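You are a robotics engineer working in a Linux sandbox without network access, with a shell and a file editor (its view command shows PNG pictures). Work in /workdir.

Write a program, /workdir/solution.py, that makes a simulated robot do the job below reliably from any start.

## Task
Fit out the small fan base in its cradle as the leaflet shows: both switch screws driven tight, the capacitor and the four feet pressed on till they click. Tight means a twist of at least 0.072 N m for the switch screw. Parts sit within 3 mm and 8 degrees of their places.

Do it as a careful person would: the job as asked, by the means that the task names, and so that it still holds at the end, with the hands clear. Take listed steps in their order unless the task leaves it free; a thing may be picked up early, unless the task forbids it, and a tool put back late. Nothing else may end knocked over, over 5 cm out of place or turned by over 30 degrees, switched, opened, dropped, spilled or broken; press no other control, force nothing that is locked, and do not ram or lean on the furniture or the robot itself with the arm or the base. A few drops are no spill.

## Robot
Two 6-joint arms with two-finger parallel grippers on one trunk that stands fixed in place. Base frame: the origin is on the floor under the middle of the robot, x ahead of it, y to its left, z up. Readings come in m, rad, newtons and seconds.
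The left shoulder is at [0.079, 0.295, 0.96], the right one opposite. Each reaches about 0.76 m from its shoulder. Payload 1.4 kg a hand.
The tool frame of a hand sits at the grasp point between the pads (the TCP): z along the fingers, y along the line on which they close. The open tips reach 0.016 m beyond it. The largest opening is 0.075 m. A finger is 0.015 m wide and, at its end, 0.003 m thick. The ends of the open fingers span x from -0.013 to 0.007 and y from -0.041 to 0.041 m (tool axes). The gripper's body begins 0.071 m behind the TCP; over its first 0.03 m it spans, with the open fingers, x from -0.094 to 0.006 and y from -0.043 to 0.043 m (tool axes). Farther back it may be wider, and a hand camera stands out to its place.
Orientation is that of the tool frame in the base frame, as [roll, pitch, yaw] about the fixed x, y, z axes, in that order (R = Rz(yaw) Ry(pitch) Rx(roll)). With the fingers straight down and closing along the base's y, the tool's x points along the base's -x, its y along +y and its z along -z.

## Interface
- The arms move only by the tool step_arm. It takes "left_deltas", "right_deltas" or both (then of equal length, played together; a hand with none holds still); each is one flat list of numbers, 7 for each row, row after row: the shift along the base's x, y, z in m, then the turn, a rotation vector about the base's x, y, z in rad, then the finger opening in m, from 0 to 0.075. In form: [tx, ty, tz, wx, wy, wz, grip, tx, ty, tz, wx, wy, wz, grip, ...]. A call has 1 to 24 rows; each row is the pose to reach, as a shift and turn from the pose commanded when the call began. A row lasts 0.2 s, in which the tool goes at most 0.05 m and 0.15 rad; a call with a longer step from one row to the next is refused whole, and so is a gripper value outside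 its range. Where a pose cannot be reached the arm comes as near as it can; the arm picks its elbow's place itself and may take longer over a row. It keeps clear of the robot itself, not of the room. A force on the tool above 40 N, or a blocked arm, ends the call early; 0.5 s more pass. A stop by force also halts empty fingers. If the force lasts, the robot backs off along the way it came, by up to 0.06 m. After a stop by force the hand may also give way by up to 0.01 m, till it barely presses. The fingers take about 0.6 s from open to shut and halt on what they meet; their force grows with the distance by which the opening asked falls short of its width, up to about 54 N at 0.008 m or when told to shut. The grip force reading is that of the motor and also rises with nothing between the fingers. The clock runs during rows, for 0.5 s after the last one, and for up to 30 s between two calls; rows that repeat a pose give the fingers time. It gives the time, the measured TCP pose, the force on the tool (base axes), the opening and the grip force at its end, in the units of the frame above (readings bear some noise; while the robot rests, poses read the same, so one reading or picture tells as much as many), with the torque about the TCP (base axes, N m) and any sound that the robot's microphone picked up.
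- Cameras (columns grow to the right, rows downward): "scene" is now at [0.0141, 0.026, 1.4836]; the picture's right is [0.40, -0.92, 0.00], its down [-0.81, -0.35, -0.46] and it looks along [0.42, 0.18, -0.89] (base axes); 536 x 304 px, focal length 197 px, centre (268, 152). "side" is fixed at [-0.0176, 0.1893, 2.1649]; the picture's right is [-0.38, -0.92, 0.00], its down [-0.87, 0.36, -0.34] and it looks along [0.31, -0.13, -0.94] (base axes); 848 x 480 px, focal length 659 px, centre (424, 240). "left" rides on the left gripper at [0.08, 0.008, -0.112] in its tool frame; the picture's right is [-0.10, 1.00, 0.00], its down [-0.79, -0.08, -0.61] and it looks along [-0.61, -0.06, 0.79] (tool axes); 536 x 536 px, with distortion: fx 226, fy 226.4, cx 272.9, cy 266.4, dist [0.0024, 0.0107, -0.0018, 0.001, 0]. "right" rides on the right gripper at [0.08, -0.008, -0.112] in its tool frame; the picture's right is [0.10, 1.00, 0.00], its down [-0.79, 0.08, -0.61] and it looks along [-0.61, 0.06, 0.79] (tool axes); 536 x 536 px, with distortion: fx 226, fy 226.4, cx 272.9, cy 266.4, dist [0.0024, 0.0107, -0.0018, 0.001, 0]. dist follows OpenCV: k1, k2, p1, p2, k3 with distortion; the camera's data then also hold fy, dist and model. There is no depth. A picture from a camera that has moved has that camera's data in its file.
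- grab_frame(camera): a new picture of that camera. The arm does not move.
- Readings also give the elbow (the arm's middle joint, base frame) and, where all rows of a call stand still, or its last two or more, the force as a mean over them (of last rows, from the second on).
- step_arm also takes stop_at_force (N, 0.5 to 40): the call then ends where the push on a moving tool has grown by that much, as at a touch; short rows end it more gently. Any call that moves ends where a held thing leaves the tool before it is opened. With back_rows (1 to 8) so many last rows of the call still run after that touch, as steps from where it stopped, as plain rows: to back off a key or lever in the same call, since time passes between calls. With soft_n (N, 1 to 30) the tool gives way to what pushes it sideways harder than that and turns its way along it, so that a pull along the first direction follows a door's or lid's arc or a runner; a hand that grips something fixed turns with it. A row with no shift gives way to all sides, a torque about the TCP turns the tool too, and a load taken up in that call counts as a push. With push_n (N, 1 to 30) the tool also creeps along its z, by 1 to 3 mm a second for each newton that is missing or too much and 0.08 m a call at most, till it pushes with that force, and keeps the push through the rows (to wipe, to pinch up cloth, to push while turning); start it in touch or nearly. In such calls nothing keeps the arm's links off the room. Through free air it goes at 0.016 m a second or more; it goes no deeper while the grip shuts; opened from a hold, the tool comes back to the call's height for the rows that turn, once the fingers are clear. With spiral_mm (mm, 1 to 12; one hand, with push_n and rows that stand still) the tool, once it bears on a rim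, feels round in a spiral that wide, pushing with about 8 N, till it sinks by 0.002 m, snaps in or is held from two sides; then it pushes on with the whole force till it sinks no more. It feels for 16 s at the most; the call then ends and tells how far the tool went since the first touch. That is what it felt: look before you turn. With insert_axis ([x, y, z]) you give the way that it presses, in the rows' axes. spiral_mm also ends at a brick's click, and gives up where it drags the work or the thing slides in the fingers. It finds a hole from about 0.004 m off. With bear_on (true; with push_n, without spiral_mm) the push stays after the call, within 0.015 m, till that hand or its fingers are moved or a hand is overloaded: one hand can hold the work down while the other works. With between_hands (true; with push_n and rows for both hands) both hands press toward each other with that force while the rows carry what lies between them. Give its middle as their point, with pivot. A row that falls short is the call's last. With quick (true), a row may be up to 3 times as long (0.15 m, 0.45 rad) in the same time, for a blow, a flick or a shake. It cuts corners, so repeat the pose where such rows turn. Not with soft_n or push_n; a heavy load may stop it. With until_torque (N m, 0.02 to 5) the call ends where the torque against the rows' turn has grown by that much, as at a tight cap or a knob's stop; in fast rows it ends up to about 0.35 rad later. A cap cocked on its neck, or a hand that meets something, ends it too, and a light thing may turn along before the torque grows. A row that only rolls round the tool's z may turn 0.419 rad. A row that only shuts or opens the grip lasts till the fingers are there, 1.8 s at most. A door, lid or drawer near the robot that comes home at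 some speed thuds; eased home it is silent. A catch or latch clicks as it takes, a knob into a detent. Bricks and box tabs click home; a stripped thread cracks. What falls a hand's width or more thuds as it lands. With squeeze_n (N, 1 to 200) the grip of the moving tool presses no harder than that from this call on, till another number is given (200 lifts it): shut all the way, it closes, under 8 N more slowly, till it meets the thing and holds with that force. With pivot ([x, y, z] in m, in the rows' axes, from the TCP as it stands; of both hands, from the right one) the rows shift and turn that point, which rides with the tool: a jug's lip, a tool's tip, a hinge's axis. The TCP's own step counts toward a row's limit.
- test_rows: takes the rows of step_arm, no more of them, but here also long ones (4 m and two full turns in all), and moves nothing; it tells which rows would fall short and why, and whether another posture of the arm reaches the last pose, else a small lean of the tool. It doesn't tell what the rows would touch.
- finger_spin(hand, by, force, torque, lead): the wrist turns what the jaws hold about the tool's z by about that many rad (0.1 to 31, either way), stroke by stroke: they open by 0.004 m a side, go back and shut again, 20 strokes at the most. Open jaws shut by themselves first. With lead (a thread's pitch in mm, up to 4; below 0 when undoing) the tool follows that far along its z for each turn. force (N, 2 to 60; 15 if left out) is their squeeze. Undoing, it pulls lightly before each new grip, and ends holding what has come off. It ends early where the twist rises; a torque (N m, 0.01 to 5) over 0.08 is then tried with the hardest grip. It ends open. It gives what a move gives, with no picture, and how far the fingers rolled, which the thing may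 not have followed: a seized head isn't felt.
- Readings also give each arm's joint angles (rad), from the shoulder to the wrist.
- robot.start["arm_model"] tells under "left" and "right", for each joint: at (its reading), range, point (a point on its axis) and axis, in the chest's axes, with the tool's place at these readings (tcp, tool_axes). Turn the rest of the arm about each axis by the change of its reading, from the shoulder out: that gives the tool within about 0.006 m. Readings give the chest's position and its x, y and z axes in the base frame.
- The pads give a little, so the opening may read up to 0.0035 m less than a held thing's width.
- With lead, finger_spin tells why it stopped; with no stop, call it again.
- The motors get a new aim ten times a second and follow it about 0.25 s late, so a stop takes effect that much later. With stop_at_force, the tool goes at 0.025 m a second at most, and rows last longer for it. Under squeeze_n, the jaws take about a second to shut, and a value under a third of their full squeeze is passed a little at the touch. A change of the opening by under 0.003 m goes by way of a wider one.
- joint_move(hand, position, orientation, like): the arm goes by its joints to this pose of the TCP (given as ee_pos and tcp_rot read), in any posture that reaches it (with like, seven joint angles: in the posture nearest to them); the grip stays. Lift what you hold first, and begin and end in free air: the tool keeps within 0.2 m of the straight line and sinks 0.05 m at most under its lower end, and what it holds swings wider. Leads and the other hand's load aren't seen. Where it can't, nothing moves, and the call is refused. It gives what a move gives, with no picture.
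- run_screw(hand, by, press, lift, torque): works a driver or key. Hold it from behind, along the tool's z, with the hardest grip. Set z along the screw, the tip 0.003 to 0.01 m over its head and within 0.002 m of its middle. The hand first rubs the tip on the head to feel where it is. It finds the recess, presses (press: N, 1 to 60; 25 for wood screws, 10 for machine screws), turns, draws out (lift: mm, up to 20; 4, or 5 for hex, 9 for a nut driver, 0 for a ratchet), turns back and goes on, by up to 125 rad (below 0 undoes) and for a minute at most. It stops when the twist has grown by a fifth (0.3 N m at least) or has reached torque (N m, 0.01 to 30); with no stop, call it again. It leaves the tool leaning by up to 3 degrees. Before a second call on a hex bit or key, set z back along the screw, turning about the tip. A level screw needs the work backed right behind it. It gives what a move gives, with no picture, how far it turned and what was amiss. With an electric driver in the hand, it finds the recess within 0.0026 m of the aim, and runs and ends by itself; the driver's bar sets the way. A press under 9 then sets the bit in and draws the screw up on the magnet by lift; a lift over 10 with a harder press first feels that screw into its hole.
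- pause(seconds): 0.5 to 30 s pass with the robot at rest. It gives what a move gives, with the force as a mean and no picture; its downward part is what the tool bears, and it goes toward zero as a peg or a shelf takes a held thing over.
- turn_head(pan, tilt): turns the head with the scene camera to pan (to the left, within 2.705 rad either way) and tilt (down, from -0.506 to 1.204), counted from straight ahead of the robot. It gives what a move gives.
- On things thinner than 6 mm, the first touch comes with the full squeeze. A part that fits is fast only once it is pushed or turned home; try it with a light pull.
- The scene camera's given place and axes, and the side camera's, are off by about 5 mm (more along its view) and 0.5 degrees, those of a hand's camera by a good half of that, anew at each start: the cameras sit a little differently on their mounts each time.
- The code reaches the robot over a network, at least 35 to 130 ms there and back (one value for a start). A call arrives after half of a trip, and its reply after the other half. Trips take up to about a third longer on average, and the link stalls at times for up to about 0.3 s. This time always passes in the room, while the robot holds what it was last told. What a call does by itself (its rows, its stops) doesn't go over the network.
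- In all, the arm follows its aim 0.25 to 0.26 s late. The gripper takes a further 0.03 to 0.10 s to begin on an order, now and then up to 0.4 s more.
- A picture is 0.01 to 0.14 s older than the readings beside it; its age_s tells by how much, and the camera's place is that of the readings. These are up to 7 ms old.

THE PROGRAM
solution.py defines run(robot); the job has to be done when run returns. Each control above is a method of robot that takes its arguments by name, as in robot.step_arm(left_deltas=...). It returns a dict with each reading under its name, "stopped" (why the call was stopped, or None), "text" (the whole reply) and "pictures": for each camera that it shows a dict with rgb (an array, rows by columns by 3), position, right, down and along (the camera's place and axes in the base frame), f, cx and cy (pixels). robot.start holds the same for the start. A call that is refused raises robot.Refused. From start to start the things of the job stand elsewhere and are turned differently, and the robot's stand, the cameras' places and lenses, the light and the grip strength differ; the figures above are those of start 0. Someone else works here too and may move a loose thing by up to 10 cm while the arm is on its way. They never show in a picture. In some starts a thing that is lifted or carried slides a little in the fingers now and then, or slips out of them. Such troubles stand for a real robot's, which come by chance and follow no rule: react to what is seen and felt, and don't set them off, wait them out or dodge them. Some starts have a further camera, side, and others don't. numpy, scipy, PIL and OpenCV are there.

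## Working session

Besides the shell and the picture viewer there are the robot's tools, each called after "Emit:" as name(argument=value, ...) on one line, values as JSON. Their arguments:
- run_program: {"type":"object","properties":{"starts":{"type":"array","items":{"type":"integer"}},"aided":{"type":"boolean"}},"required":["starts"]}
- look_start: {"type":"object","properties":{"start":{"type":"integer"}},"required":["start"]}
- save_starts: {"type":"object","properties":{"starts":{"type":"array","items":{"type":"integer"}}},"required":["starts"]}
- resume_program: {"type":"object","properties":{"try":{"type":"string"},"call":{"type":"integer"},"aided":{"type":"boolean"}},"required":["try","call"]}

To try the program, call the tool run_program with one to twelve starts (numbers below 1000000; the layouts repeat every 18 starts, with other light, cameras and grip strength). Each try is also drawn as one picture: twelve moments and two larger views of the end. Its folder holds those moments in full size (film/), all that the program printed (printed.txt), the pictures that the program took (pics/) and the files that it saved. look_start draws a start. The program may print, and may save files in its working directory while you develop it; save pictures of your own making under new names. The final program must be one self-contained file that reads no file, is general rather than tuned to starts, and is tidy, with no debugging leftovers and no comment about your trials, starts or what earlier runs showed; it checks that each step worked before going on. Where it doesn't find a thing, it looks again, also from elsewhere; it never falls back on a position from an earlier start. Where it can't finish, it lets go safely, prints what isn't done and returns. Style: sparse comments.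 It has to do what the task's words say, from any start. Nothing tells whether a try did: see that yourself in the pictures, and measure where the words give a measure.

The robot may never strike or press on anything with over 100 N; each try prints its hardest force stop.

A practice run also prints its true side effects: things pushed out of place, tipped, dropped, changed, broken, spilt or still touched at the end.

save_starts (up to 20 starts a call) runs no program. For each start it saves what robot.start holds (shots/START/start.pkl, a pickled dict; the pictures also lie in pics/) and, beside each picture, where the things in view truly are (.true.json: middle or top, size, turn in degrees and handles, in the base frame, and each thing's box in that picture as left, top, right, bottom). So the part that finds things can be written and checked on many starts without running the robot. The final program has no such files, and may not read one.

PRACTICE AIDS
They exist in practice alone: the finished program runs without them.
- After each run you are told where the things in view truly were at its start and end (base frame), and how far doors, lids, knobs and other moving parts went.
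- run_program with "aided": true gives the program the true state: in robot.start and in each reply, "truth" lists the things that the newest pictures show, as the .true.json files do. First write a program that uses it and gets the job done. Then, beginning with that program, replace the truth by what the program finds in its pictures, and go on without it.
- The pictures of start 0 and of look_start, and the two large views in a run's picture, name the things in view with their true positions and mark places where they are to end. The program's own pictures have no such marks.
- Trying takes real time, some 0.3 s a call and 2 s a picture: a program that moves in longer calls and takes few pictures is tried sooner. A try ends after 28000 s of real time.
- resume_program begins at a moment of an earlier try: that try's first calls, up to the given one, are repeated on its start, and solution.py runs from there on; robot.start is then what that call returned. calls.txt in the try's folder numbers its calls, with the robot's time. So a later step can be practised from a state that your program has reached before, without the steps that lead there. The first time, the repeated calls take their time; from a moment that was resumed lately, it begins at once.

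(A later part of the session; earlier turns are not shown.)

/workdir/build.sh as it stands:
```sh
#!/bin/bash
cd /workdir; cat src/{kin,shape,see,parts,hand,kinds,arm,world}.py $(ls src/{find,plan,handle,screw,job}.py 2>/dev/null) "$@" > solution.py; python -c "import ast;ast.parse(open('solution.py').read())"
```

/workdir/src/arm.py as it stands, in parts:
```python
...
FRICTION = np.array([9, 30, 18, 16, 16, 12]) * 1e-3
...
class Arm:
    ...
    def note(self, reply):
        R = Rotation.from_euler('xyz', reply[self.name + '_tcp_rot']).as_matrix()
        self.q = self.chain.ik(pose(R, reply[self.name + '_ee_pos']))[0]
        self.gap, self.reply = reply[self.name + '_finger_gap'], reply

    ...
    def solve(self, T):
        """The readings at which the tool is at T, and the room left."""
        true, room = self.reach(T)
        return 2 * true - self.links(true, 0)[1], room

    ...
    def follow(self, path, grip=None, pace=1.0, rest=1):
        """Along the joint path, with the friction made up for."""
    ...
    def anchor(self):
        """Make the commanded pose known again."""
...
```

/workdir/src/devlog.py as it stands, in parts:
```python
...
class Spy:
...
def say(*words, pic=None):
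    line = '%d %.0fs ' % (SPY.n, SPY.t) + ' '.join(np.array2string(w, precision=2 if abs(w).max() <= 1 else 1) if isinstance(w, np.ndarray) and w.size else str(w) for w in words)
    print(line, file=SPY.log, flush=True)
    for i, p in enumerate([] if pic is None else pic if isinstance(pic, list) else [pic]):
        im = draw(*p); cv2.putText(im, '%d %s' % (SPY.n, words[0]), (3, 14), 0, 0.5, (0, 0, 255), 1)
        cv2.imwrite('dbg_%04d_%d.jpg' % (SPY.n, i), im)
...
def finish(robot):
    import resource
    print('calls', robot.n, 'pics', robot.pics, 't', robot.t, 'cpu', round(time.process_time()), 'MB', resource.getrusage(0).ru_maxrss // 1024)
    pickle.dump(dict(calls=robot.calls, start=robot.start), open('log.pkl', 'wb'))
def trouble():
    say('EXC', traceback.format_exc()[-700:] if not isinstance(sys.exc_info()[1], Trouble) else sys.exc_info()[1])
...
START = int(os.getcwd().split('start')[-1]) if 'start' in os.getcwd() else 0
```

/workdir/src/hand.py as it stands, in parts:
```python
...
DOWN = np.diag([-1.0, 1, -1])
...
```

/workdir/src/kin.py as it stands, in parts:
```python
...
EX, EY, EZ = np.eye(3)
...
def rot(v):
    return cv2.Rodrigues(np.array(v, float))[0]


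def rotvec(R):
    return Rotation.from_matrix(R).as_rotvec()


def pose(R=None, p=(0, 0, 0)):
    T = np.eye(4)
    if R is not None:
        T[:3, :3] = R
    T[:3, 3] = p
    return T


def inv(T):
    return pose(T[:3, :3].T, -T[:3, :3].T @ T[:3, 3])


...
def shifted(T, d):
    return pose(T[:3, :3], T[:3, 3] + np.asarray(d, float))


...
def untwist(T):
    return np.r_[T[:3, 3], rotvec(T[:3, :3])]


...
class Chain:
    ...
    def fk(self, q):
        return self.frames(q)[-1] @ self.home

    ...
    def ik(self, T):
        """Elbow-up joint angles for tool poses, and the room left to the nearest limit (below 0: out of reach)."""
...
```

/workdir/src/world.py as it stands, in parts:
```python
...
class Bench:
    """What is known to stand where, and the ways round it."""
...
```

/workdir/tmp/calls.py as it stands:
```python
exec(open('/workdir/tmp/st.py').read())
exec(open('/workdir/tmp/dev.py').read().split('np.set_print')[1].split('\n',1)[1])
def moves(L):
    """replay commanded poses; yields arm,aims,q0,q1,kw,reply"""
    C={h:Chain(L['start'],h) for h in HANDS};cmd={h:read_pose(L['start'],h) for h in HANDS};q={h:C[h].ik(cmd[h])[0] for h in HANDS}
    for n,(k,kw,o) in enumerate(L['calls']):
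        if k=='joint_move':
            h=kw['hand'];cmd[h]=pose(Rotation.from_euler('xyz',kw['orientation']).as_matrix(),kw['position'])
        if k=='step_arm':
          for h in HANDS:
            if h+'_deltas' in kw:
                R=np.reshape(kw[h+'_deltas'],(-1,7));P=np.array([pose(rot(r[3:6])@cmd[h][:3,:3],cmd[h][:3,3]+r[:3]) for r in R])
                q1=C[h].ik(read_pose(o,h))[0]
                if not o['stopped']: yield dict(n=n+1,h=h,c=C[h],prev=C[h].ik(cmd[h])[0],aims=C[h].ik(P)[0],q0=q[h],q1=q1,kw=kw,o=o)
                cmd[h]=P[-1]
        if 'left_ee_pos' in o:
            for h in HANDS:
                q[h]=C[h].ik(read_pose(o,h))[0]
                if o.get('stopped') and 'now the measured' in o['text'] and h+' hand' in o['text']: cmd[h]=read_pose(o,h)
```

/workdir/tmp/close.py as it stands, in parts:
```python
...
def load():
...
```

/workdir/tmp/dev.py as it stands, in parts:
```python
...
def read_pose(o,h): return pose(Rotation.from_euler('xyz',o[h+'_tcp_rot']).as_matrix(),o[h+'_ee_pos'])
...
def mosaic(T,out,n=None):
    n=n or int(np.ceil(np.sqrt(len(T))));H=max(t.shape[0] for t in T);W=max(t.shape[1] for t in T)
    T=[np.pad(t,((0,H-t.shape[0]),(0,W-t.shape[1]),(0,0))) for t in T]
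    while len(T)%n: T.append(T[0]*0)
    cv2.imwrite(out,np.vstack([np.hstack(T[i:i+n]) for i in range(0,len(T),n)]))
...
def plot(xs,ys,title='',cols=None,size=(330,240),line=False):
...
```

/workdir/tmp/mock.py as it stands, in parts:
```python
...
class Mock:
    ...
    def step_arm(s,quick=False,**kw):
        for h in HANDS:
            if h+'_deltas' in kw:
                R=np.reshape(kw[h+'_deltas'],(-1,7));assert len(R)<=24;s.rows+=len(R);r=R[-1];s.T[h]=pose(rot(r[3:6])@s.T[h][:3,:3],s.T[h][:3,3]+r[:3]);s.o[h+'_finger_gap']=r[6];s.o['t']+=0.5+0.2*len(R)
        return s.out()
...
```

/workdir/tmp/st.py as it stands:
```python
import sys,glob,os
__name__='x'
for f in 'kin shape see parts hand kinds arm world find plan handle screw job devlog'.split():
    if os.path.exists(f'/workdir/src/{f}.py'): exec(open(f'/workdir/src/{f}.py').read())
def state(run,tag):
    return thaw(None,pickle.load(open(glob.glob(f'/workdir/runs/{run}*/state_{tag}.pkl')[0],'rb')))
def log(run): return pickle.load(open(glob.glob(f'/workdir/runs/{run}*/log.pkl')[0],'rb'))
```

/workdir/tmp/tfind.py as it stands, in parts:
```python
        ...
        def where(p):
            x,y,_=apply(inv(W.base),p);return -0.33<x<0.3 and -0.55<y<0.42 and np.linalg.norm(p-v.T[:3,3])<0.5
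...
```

View /workdir/tmp/a.png

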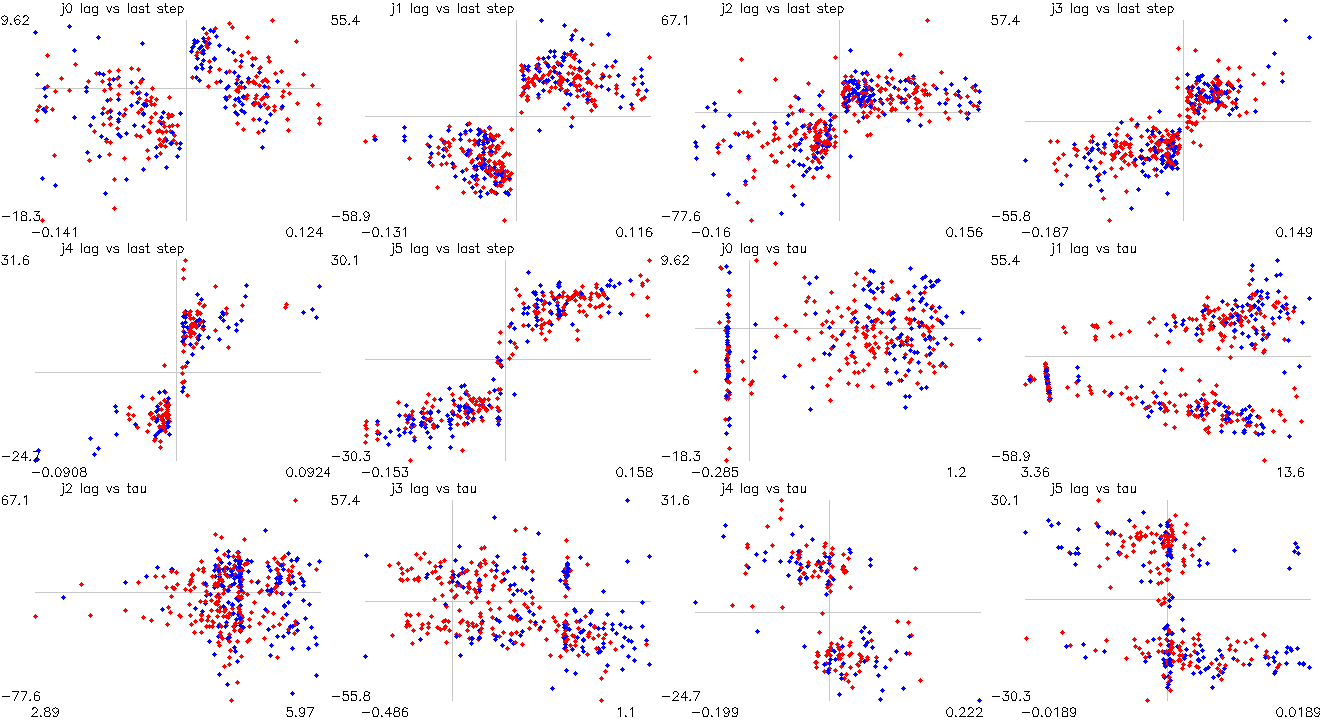

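```bash
cd /workdir; cat > tmp/e3.py <<'E'
def run(robot):
    robot=Spy(robot)
    try:
        W=Bench(robot);A=W.arms
        for a in A: a.anchor()
        for a,(r,t) in zip(A,[((0.62,0.65),(0.45,0.2)),((0.45,0.2),(0.62,0.65)),((0.54,0.4),(0.36,0.2))][START%3]):
            R=rot(EZ*-0.1*a.side)@rot(-EY*t)@DOWN
            T=pose(R,np.r_[a.root[:2]+r*np.array([math.cos(0.1),-a.side*math.sin(0.1)]),0.96])
            a.follow([a.solve(shifted(T,EZ*0.04))[0],a.solve(T)[0]],0.03)
        def both(seqs,**kw):
            d={}
            for a,seq in zip(A,seqs):
                P=[a.chain.fk(q) for q in seq]
                d[a.name+'_deltas']=np.ravel([np.r_[T[:3,3]-a.sent[:3,3],rotvec(T[:3,:3]@a.sent[:3,:3].T),0.03] for T in P]).tolist();a.sent=P[-1];a.aim=seq[-1]
            o=robot.step_arm(**d,**kw)
            for a in A: a.note(o)
        kind=START//3
        q0=[a.q for a in A];S=np.array([0.4,1,-0.8,0.8,0.7,0.7])
        if kind==0:
            for u in np.r_[0:90:2.5,90:-70:-2.5,-70:60:2.5]*1e-3: both([[q+S*u] for q in q0])
        if kind==1:
            for j in range(6):
                for u in np.r_[0:75:5,75:-60:-5,0]*1e-3: both([[q+S*u*(np.arange(6)==j)]*2 for q in q0])
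        if kind==2:
            for rep in range(3):
              for u in np.r_[20:90:5]*1e-3:
                for s in (1,1,-1,-1): both([[a.q+S*u*s]*(1+(rep==1))+[a.q] for a in A],quick=rep==2)
        if kind==3:
            rng=np.random.default_rng(START);f=[np.array([FRICTION,FRICTION])*0.8 for a in A]
            for trial in range(22):
                goal=[q+rng.normal(0,0.015,6) for q in q0]
                for it in range(7):
                    e=[g-a.q for g,a in zip(goal,A)];old=[a.q for a in A]
                    act=[abs(x)>0.0006 for x in e]
                    both([[np.where(k,g+np.sign(x)*np.where(x>0,ff[0],ff[1]),a.q)]*2 for g,x,ff,a,k in zip(goal,e,f,A,act)])
                    for a,x,ff,k,o in zip(A,e,f,act,old):
                        for j in np.nonzero(k)[0]:
                            i=int(x[j]<0);moved=(a.q-o)[j]*np.sign(x[j])>0.0004
                            ff[i,j]=abs(a.aim-a.q)[j] if moved else abs(a.aim-a.q)[j]+0.001
                    say(trial,it,*[(a.q-g)*1e3 for a,g in zip(A,goal)],np.array([np.linalg.norm((a.chain.fk(a.q)-a.chain.fk(g))[:3,3]) for a,g in zip(A,goal)])*1e3)
    except Exception: trouble()
    finish(robot)
E
./build.sh src/devlog.py tmp/e3.py
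```

```text
(no output)
```

Emit:
run_program(starts=[0,1,3,6,9,10])

```text
start 0: the program ran to its end; ended at 132 s after 156 calls; force stops 0; side effects: none; picture: runs/013_start0/film.png
truly, at the start (base frame, m): red piano key middle [0.424, 0.286, 0.753], turned 80.0 degrees; white piano key middle [0.444, 0.33, 0.753], turned -173.0 degrees; yellow piano key middle [0.444, -0.005, 0.753], turned 131.0 degrees; blue piano key middle [0.397, 0.219, 0.753], turned 142.0 degrees; piano switch middle [0.426, 0.114, 0.751], turned -80.0 degrees; ballast weight middle [0.42, -0.194, 0.749], turned -70.0 degrees; terminal block middle [0.381, -0.06, 0.747], turned 44.0 degrees; cord grommet middle [0.408, 0.442, 0.748], turned 180.0 degrees; vented base plate middle [0.572, 0.422, 0.758], turned -69.0 degrees; switch screw middle [0.695, 0.029, 0.748], turned -19.0 degrees; switch screw middle [0.642, 0.002, 0.748], turned -19.0 degrees; run capacitor middle [0.36, 0.036, 0.753], turned -83.0 degrees; push-in foot middle [0.652, -0.081, 0.752], turned 26.0 degrees; push-in foot middle [0.405, -0.139, 0.752], turned 92.0 degrees; push-in foot middle [0.445, -0.14, 0.752], turned 106.0 degrees; push-in foot middle [0.45, -0.088, 0.752], turned 71.0 degrees
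truly, at the end (base frame, m): red piano key middle [0.424, 0.286, 0.753], turned 80.0 degrees; white piano key middle [0.444, 0.33, 0.753], turned -173.0 degrees; yellow piano key middle [0.444, -0.005, 0.753], turned 131.0 degrees; blue piano key middle [0.397, 0.219, 0.753], turned 142.0 degrees; piano switch middle [0.426, 0.114, 0.751], turned -80.0 degrees; ballast weight middle [0.42, -0.194, 0.749], turned -70.0 degrees; terminal block middle [0.381, -0.06, 0.747], turned 44.0 degrees; cord grommet middle [0.408, 0.442, 0.748], turned 180.0 degrees; vented base plate middle [0.572, 0.422, 0.758], turned -69.0 degrees; switch screw middle [0.695, 0.029, 0.748], turned -19.0 degrees; switch screw middle [0.642, 0.002, 0.748], turned -19.0 degrees; run capacitor middle [0.36, 0.036, 0.753], turned -83.0 degrees; push-in foot middle [0.652, -0.081, 0.752], turned 26.0 degrees; push-in foot middle [0.405, -0.139, 0.752], turned 92.0 degrees; push-in foot middle [0.445, -0.14, 0.752], turned 106.0 degrees; push-in foot middle [0.45, -0.088, 0.752], turned 71.0 degrees
calls 156 pics 0 t 131.8 cpu 1 MB 94

start 1: the program ran to its end; ended at 127 s after 156 calls; force stops 0; side effects: none; picture: runs/013_start1/film.png
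truly, at the start (base frame, m): red piano key middle [0.413, 0.35, 0.753], turned 64.0 degrees; white piano key middle [0.422, 0.197, 0.753], turned 118.0 degrees; yellow piano key middle [0.571, 0.272, 0.753], turned -116.0 degrees; blue piano key middle [0.363, 0.134, 0.753], turned -63.0 degrees; piano switch middle [0.394, 0.075, 0.751], turned -174.0 degrees; ballast weight middle [0.379, -0.046, 0.749], turned -136.0 degrees; terminal block middle [0.522, -0.189, 0.747], turned 178.0 degrees; cord grommet middle [0.661, 0.269, 0.748], turned 14.0 degrees; vented base plate middle [0.546, 0.43, 0.757], turned 102.0 degrees; switch screw middle [0.432, -0.037, 0.748], turned -21.0 degrees; switch screw middle [0.357, -0.161, 0.748], turned -177.0 degrees; run capacitor middle [0.651, -0.05, 0.753], turned -106.0 degrees; push-in foot middle [0.376, 0.289, 0.752], turned 122.0 degrees; push-in foot middle [0.425, -0.131, 0.752], turned 118.0 degrees; push-in foot middle [0.433, -0.201, 0.752], turned 71.0 degrees; push-in foot middle [0.453, 0.018, 0.752], turned -120.0 degrees
truly, at the end (base frame, m): red piano key middle [0.413, 0.35, 0.753], turned 64.0 degrees; white piano key middle [0.422, 0.197, 0.753], turned 118.0 degrees; yellow piano key middle [0.571, 0.272, 0.753], turned -116.0 degrees; blue piano key middle [0.363, 0.134, 0.753], turned -63.0 degrees; piano switch middle [0.394, 0.075, 0.751], turned -174.0 degrees; ballast weight middle [0.379, -0.046, 0.749], turned -136.0 degrees; terminal block middle [0.522, -0.189, 0.747], turned 178.0 degrees; cord grommet middle [0.661, 0.269, 0.748], turned 14.0 degrees; vented base plate middle [0.546, 0.43, 0.757], turned 102.0 degrees; switch screw middle [0.432, -0.037, 0.748], turned -21.0 degrees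; switch screw middle [0.357, -0.161, 0.748], turned -177.0 degrees; run capacitor middle [0.651, -0.05, 0.753], turned -106.0 degrees; push-in foot middle [0.376, 0.289, 0.752], turned 122.0 degrees; push-in foot middle [0.425, -0.131, 0.752], turned 118.0 degrees; push-in foot middle [0.433, -0.201, 0.752], turned 71.0 degrees; push-in foot middle [0.453, 0.018, 0.752], turned -120.0 degrees
calls 156 pics 0 t 126.8 cpu 1 MB 94

start 3: the program ran to its end; ended at 272 s after 262 calls; force stops 0; side effects: none; picture: runs/013_start3/film.png
truly, at the start (base frame, m): red piano key middle [0.298, 0.251, 0.753], turned 95.0 degrees; white piano key middle [0.307, 0.197, 0.753], turned -82.0 degrees; yellow piano key middle [0.325, -0.027, 0.753], turned -177.0 degrees; blue piano key middle [0.32, 0.146, 0.753], turned 89.0 degrees; piano switch middle [0.392, 0.007, 0.751], turned -81.0 degrees; ballast weight middle [0.599, -0.039, 0.749], turned -23.0 degrees; terminal block middle [0.38, -0.174, 0.747], turned 23.0 degrees; cord grommet middle [0.317, 0.407, 0.748], turned -38.0 degrees; vented base plate middle [0.493, 0.448, 0.755], turned 123.0 degrees; switch screw middle [0.324, -0.189, 0.748], turned 158.0 degrees; switch screw middle [0.542, -0.041, 0.748], turned -126.0 degrees; run capacitor middle [0.333, -0.114, 0.753], turned -46.0 degrees; push-in foot middle [0.618, 0.076, 0.752], turned 57.0 degrees; push-in foot middle [0.607, -0.105, 0.752], turned -174.0 degrees; push-in foot middle [0.318, 0.039, 0.752], turned -156.0 degrees; push-in foot middle [0.468, -0.194, 0.752], turned 149.0 degrees
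truly, at the end (base frame, m): red piano key middle [0.298, 0.251, 0.753], turned 95.0 degrees; white piano key middle [0.307, 0.197, 0.753], turned -82.0 degrees; yellow piano key middle [0.325, -0.027, 0.753], turned -177.0 degrees; blue piano key middle [0.32, 0.146, 0.753], turned 89.0 degrees; piano switch middle [0.392, 0.007, 0.751], turned -81.0 degrees; ballast weight middle [0.599, -0.039, 0.749], turned -23.0 degrees; terminal block middle [0.38, -0.174, 0.747], turned 23.0 degrees; cord grommet middle [0.317, 0.407, 0.748], turned -38.0 degrees; vented base plate middle [0.493, 0.448, 0.755], turned 123.0 degrees; switch screw middle [0.324, -0.189, 0.748], turned 158.0 degrees; switch screw middle [0.542, -0.041, 0.748], turned -126.0 degrees; run capacitor middle [0.333, -0.114, 0.753], turned -46.0 degrees; push-in foot middle [0.618, 0.076, 0.752], turned 57.0 degrees; push-in foot middle [0.607, -0.105, 0.752], turned -174.0 degrees; push-in foot middle [0.318, 0.039, 0.752], turned -156.0 degrees; push-in foot middle [0.468, -0.194, 0.752], turned 149.0 degrees
calls 262 pics 0 t 272.4 cpu 1 MB 95

start 6: the program ran to its end; ended at 132 s after 110 calls; force stops 0; side effects: none; picture: runs/013_start6/film.png
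truly, at the start (base frame, m): red piano key middle [0.33, 0.33, 0.753], turned 94.0 degrees; white piano key middle [0.387, 0.284, 0.753], turned 12.0 degrees; yellow piano key middle [0.395, -0.018, 0.753], turned -93.0 degrees; blue piano key middle [0.621, 0.332, 0.753], turned 20.0 degrees; piano switch middle [0.368, 0.44, 0.751], turned 83.0 degrees; ballast weight middle [0.402, -0.11, 0.749], turned -96.0 degrees; terminal block middle [0.482, -0.132, 0.747], turned -21.0 degrees; cord grommet middle [0.392, 0.214, 0.748], turned 76.0 degrees; vented base plate middle [0.554, 0.496, 0.755], turned 95.0 degrees; switch screw middle [0.542, -0.064, 0.748], turned 177.0 degrees; run capacitor middle [0.331, -0.047, 0.753], turned 36.0 degrees; push-in foot middle [0.296, 0.275, 0.752], turned -99.0 degrees; push-in foot middle [0.329, -0.196, 0.752], turned -99.0 degrees; push-in foot middle [0.367, 0.142, 0.752], turned 111.0 degrees; push-in foot middle [0.556, 0.029, 0.752], turned -19.0 degrees; small fan base middle [0.515, 0.19, 0.787], turned -90.0 degrees
truly, at the end (base frame, m): red piano key middle [0.33, 0.33, 0.753], turned 94.0 degrees; white piano key middle [0.387, 0.284, 0.753], turned 12.0 degrees; yellow piano key middle [0.395, -0.018, 0.753], turned -93.0 degrees; blue piano key middle [0.621, 0.332, 0.753], turned 20.0 degrees; piano switch middle [0.368, 0.44, 0.751], turned 83.0 degrees; ballast weight middle [0.402, -0.11, 0.749], turned -96.0 degrees; terminal block middle [0.482, -0.132, 0.747], turned -21.0 degrees; cord grommet middle [0.392, 0.214, 0.748], turned 76.0 degrees; vented base plate middle [0.554, 0.496, 0.755], turned 95.0 degrees; switch screw middle [0.542, -0.064, 0.748], turned 177.0 degrees; switch screw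 middle [0.638, 0.118, 0.748], turned 164.0 degrees; run capacitor middle [0.331, -0.047, 0.753], turned 36.0 degrees; push-in foot middle [0.296, 0.275, 0.752], turned -99.0 degrees; push-in foot middle [0.329, -0.196, 0.752], turned -99.0 degrees; push-in foot middle [0.367, 0.142, 0.752], turned 111.0 degrees; push-in foot middle [0.556, 0.029, 0.752], turned -19.0 degrees
calls 110 pics 0 t 131.5 cpu 1 MB 94

start 9: the program ran to its end; ended at 13 s after 8 calls; force stops 0; side effects: none; picture: runs/013_start9/film.png
truly, at the start (base frame, m): red piano key middle [0.372, 0.319, 0.753], turned 9.0 degrees; white piano key middle [0.242, 0.302, 0.753], turned -16.0 degrees; yellow piano key middle [0.326, 0.398, 0.753], turned 47.0 degrees; blue piano key middle [0.21, 0.444, 0.753], turned 174.0 degrees; piano switch middle [0.28, 0.371, 0.751], turned -52.0 degrees; ballast weight middle [0.555, 0.428, 0.749], turned -49.0 degrees; terminal block middle [0.512, 0.459, 0.747], turned 48.0 degrees; cord grommet middle [0.137, 0.526, 0.748], turned 132.0 degrees; vented base plate middle [0.174, 0.73, 0.756], turned 16.0 degrees; switch screw middle [0.395, 0.263, 0.748], turned 43.0 degrees; run capacitor middle [0.412, 0.174, 0.753], turned -153.0 degrees; push-in foot middle [0.337, 0.237, 0.752], turned -106.0 degrees; push-in foot middle [0.507, 0.112, 0.752], turned 114.0 degrees; push-in foot middle [0.569, 0.482, 0.752], turned -174.0 degrees; push-in foot middle [0.606, 0.313, 0.752], turned 177.0 degrees; plate rest middle [0.219, 0.665, 0.746], turned -45.0 degrees
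truly, at the end (base frame, m): red piano key middle [0.372, 0.319, 0.753], turned 9.0 degrees; white piano key middle [0.242, 0.302, 0.753], turned -16.0 degrees; yellow piano key middle [0.326, 0.398, 0.753], turned 47.0 degrees; blue piano key middle [0.21, 0.444, 0.753], turned 174.0 degrees; piano switch middle [0.28, 0.371, 0.751], turned -52.0 degrees; ballast weight middle [0.555, 0.428, 0.749], turned -49.0 degrees; terminal block middle [0.512, 0.459, 0.747], turned 48.0 degrees; cord grommet middle [0.137, 0.526, 0.748], turned 132.0 degrees; vented base plate middle [0.174, 0.73, 0.756], turned 16.0 degrees; switch screw middle [0.395, 0.263, 0.748], turned 43.0 degrees; run capacitor middle [0.412, 0.174, 0.753], turned -153.0 degrees; push-in foot middle [0.337, 0.237, 0.752], turned -106.0 degrees; push-in foot middle [0.507, 0.112, 0.752], turned 114.0 degrees; push-in foot middle [0.569, 0.482, 0.752], turned -174.0 degrees; push-in foot middle [0.606, 0.313, 0.752], turned 177.0 degrees; yellow cross screwdriver middle [0.658, 0.373, 0.811], turned -35.0 degrees
calls 8 pics 0 t 12.6 cpu 1 MB 94

start 10: the program ran to its end; ended at 15 s after 12 calls; force stops 0; side effects: none; picture: runs/013_start10/film.png
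truly, at the start (base frame, m): red piano key middle [0.513, 0.042, 0.753], turned 90.0 degrees; white piano key middle [0.514, 0.319, 0.753], turned -73.0 degrees; yellow piano key middle [0.436, -0.188, 0.753], turned 144.0 degrees; blue piano key middle [0.418, 0.291, 0.753], turned 11.0 degrees; piano switch middle [0.465, 0.025, 0.751], turned -94.0 degrees; ballast weight middle [0.68, -0.083, 0.749], turned 120.0 degrees; terminal block middle [0.497, -0.079, 0.747], turned -141.0 degrees; cord grommet middle [0.459, 0.241, 0.748], turned 0.0 degrees; vented base plate middle [0.656, 0.363, 0.758], turned -76.0 degrees; switch screw middle [0.389, -0.209, 0.748], turned -66.0 degrees; switch screw middle [0.49, -0.131, 0.748], turned 28.0 degrees; run capacitor middle [0.406, 0.024, 0.753], turned 88.0 degrees; push-in foot middle [0.554, -0.04, 0.752], turned 137.0 degrees; push-in foot middle [0.489, -0.181, 0.752], turned 176.0 degrees; push-in foot middle [0.418, -0.088, 0.752], turned -146.0 degrees; push-in foot middle [0.571, -0.242, 0.752], turned 107.0 degrees
truly, at the end (base frame, m): red piano key middle [0.513, 0.042, 0.753], turned 90.0 degrees; white piano key middle [0.514, 0.319, 0.753], turned -73.0 degrees; yellow piano key middle [0.436, -0.188, 0.753], turned 144.0 degrees; blue piano key middle [0.418, 0.291, 0.753], turned 11.0 degrees; piano switch middle [0.465, 0.025, 0.751], turned -94.0 degrees; ballast weight middle [0.68, -0.083, 0.749], turned 120.0 degrees; terminal block middle [0.497, -0.079, 0.747], turned -141.0 degrees; cord grommet middle [0.459, 0.241, 0.748], turned 0.0 degrees; vented base plate middle [0.656, 0.363, 0.758], turned -76.0 degrees; switch screw middle [0.389, -0.209, 0.748], turned -66.0 degrees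; switch screw middle [0.49, -0.131, 0.748], turned 28.0 degrees; run capacitor middle [0.406, 0.024, 0.753], turned 88.0 degrees; push-in foot middle [0.554, -0.04, 0.752], turned 137.0 degrees; push-in foot middle [0.489, -0.181, 0.752], turned 176.0 degrees; push-in foot middle [0.418, -0.088, 0.752], turned -146.0 degrees; push-in foot middle [0.571, -0.242, 0.752], turned 107.0 degrees
calls 12 pics 0 t 14.7 cpu 1 MB 94
```

```bash
cd /workdir; tail -5 runs/013_start9/log.txt | cut -c1-250;  tail -3 runs/013_start10/log.txt | cut -c1-250; cat > tmp/t.py <<'E'
exec(open('/workdir/tmp/calls.py').read())
P=[]
for r,h in (('013_start0','left'),('013_start0','right'),('013_start3','left')):
    M=[m for m in moves(log(r+'/')) if m['h']==h][1:] if 0 else [m for m in moves(pickle.load(open(f'runs/{r}/log.pkl','rb'))) if m['h']==h][1:]
    A=np.array([m['aims'][-1] for m in M]);Q=np.array([m['q1'] for m in M])
    for j in range(6):
        P.append(plot((A-Q[0])[:,j]*1e3,(Q-Q[0])[:,j]*1e3,f'{r[4:]} {h} j{j}',line=True,size=(260,220)))
mosaic(P,'tmp/a.png',6)
E
python tmp/t.py
```

```text
           ~~~~~~~~~~~~^^
Refused: row 1 steps farther than a row can; nothing moved

Refused: row 1 steps farther than a row can; nothing moved
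```

View /workdir/tmp/a.png

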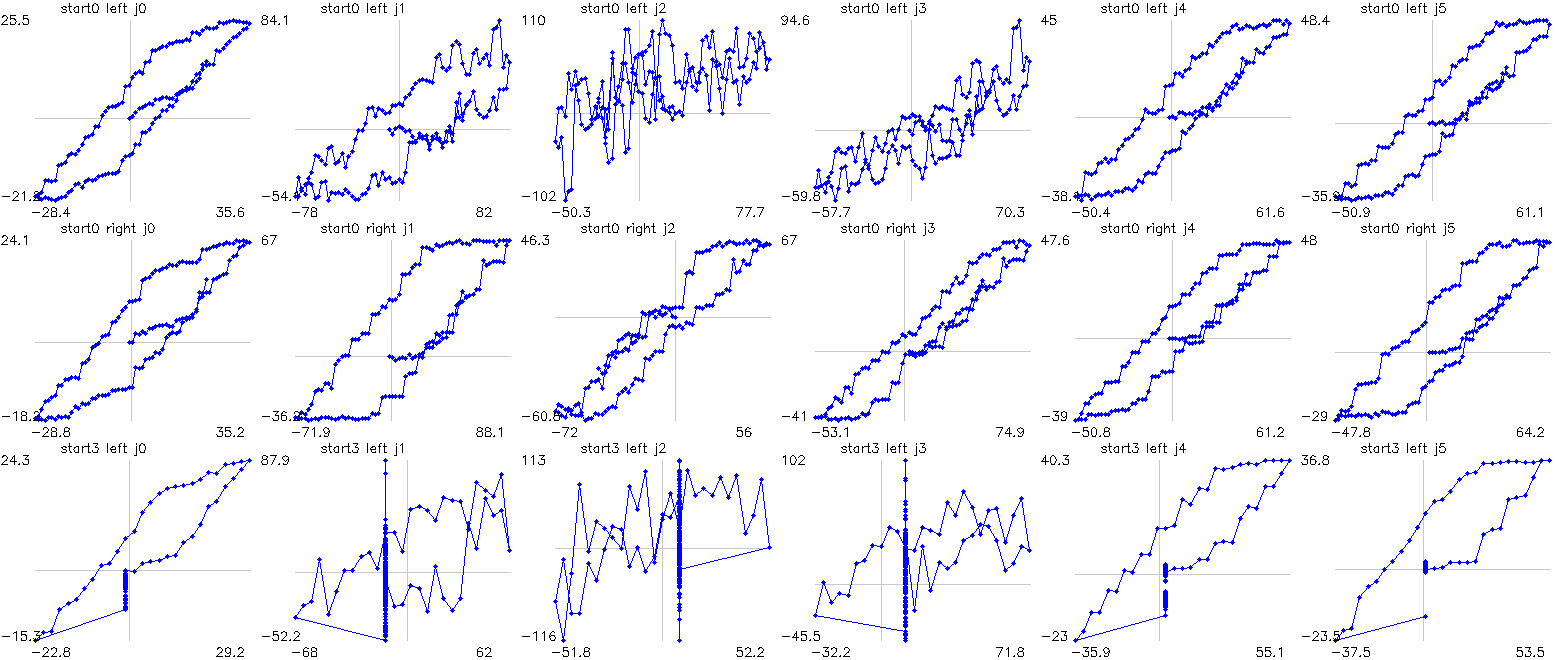

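```bash
cd /workdir; cat > tmp/t.py <<'E'
exec(open('/workdir/tmp/calls.py').read())
P=[]
for r,h in (('013_start0','left'),('013_start0','right'),('013_start3','left'),('013_start3','right')):
    M=[m for m in moves(pickle.load(open(f'runs/{r}/log.pkl','rb'))) if m['h']==h][1:]
    A=np.array([m['aims'][-1] for m in M]);Q=np.array([np.delete(m['o'][h+'_joint angles'],2) for m in M]);print(Q[0],M[0]['q1'],M[0]['c'].ik(M[0]['c'].fk(Q[0]))[1])
    for j in range(6):
        sl=slice(None) if 'start0' in r else slice(43*j,43*j+42)
        P.append(plot((A-Q[0])[sl,j]*1e3,(Q-Q[0])[sl,j]*1e3,f'{r[4:]} {h} j{j}',line=True,size=(260,220)))
    E=np.array([untwist(inv(m['c'].fk(q))@read_pose(m['o'],h)) for m,q in zip(M,Q)])*1e3;print('fk vs pose',E.mean(0),E.std(0))
mosaic(P,'tmp/a.png',6)
E
python tmp/t.py
```

```text
[0.1 1.1 0.4 1.1 1.6 0. ] [0.1 1.1 0.3 1.1 1.6 0. ] 0.019455000998711558
fk vs pose [-0.1  0.1 -0.   0.  -0.1 -0.1] [0.3 0.4 0.3 0.9 1.1 0.9]
[ 0.1  0.7  0.9  1.3  1.6 -0. ] [ 0.1  0.7  0.9  1.3  1.6 -0. ] 0.21689000000000136
fk vs pose [-0.   0.1  0.  -0.1  0.1  0.2] [0.2 0.3 0.3 0.8 1.  1.1]
[0.1 1.1 0.4 1.1 1.6 0. ] [0.1 1.1 0.4 1.1 1.6 0. ] 0.016416941655719164
fk vs pose [-0.  -0.2 -0.1  0.1  0.  -0.9] [0.3 0.3 0.3 1.  1.1 0.9]
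[0.1 0.7 0.9 1.3 1.6 0. ] [0.1 0.7 0.9 1.3 1.6 0. ] 0.2218900000000028
fk vs pose [ 0.1 -0.1 -0.   0.2  0.1 -0.1] [0.2 0.3 0.3 0.9 1.1 0.8]
```

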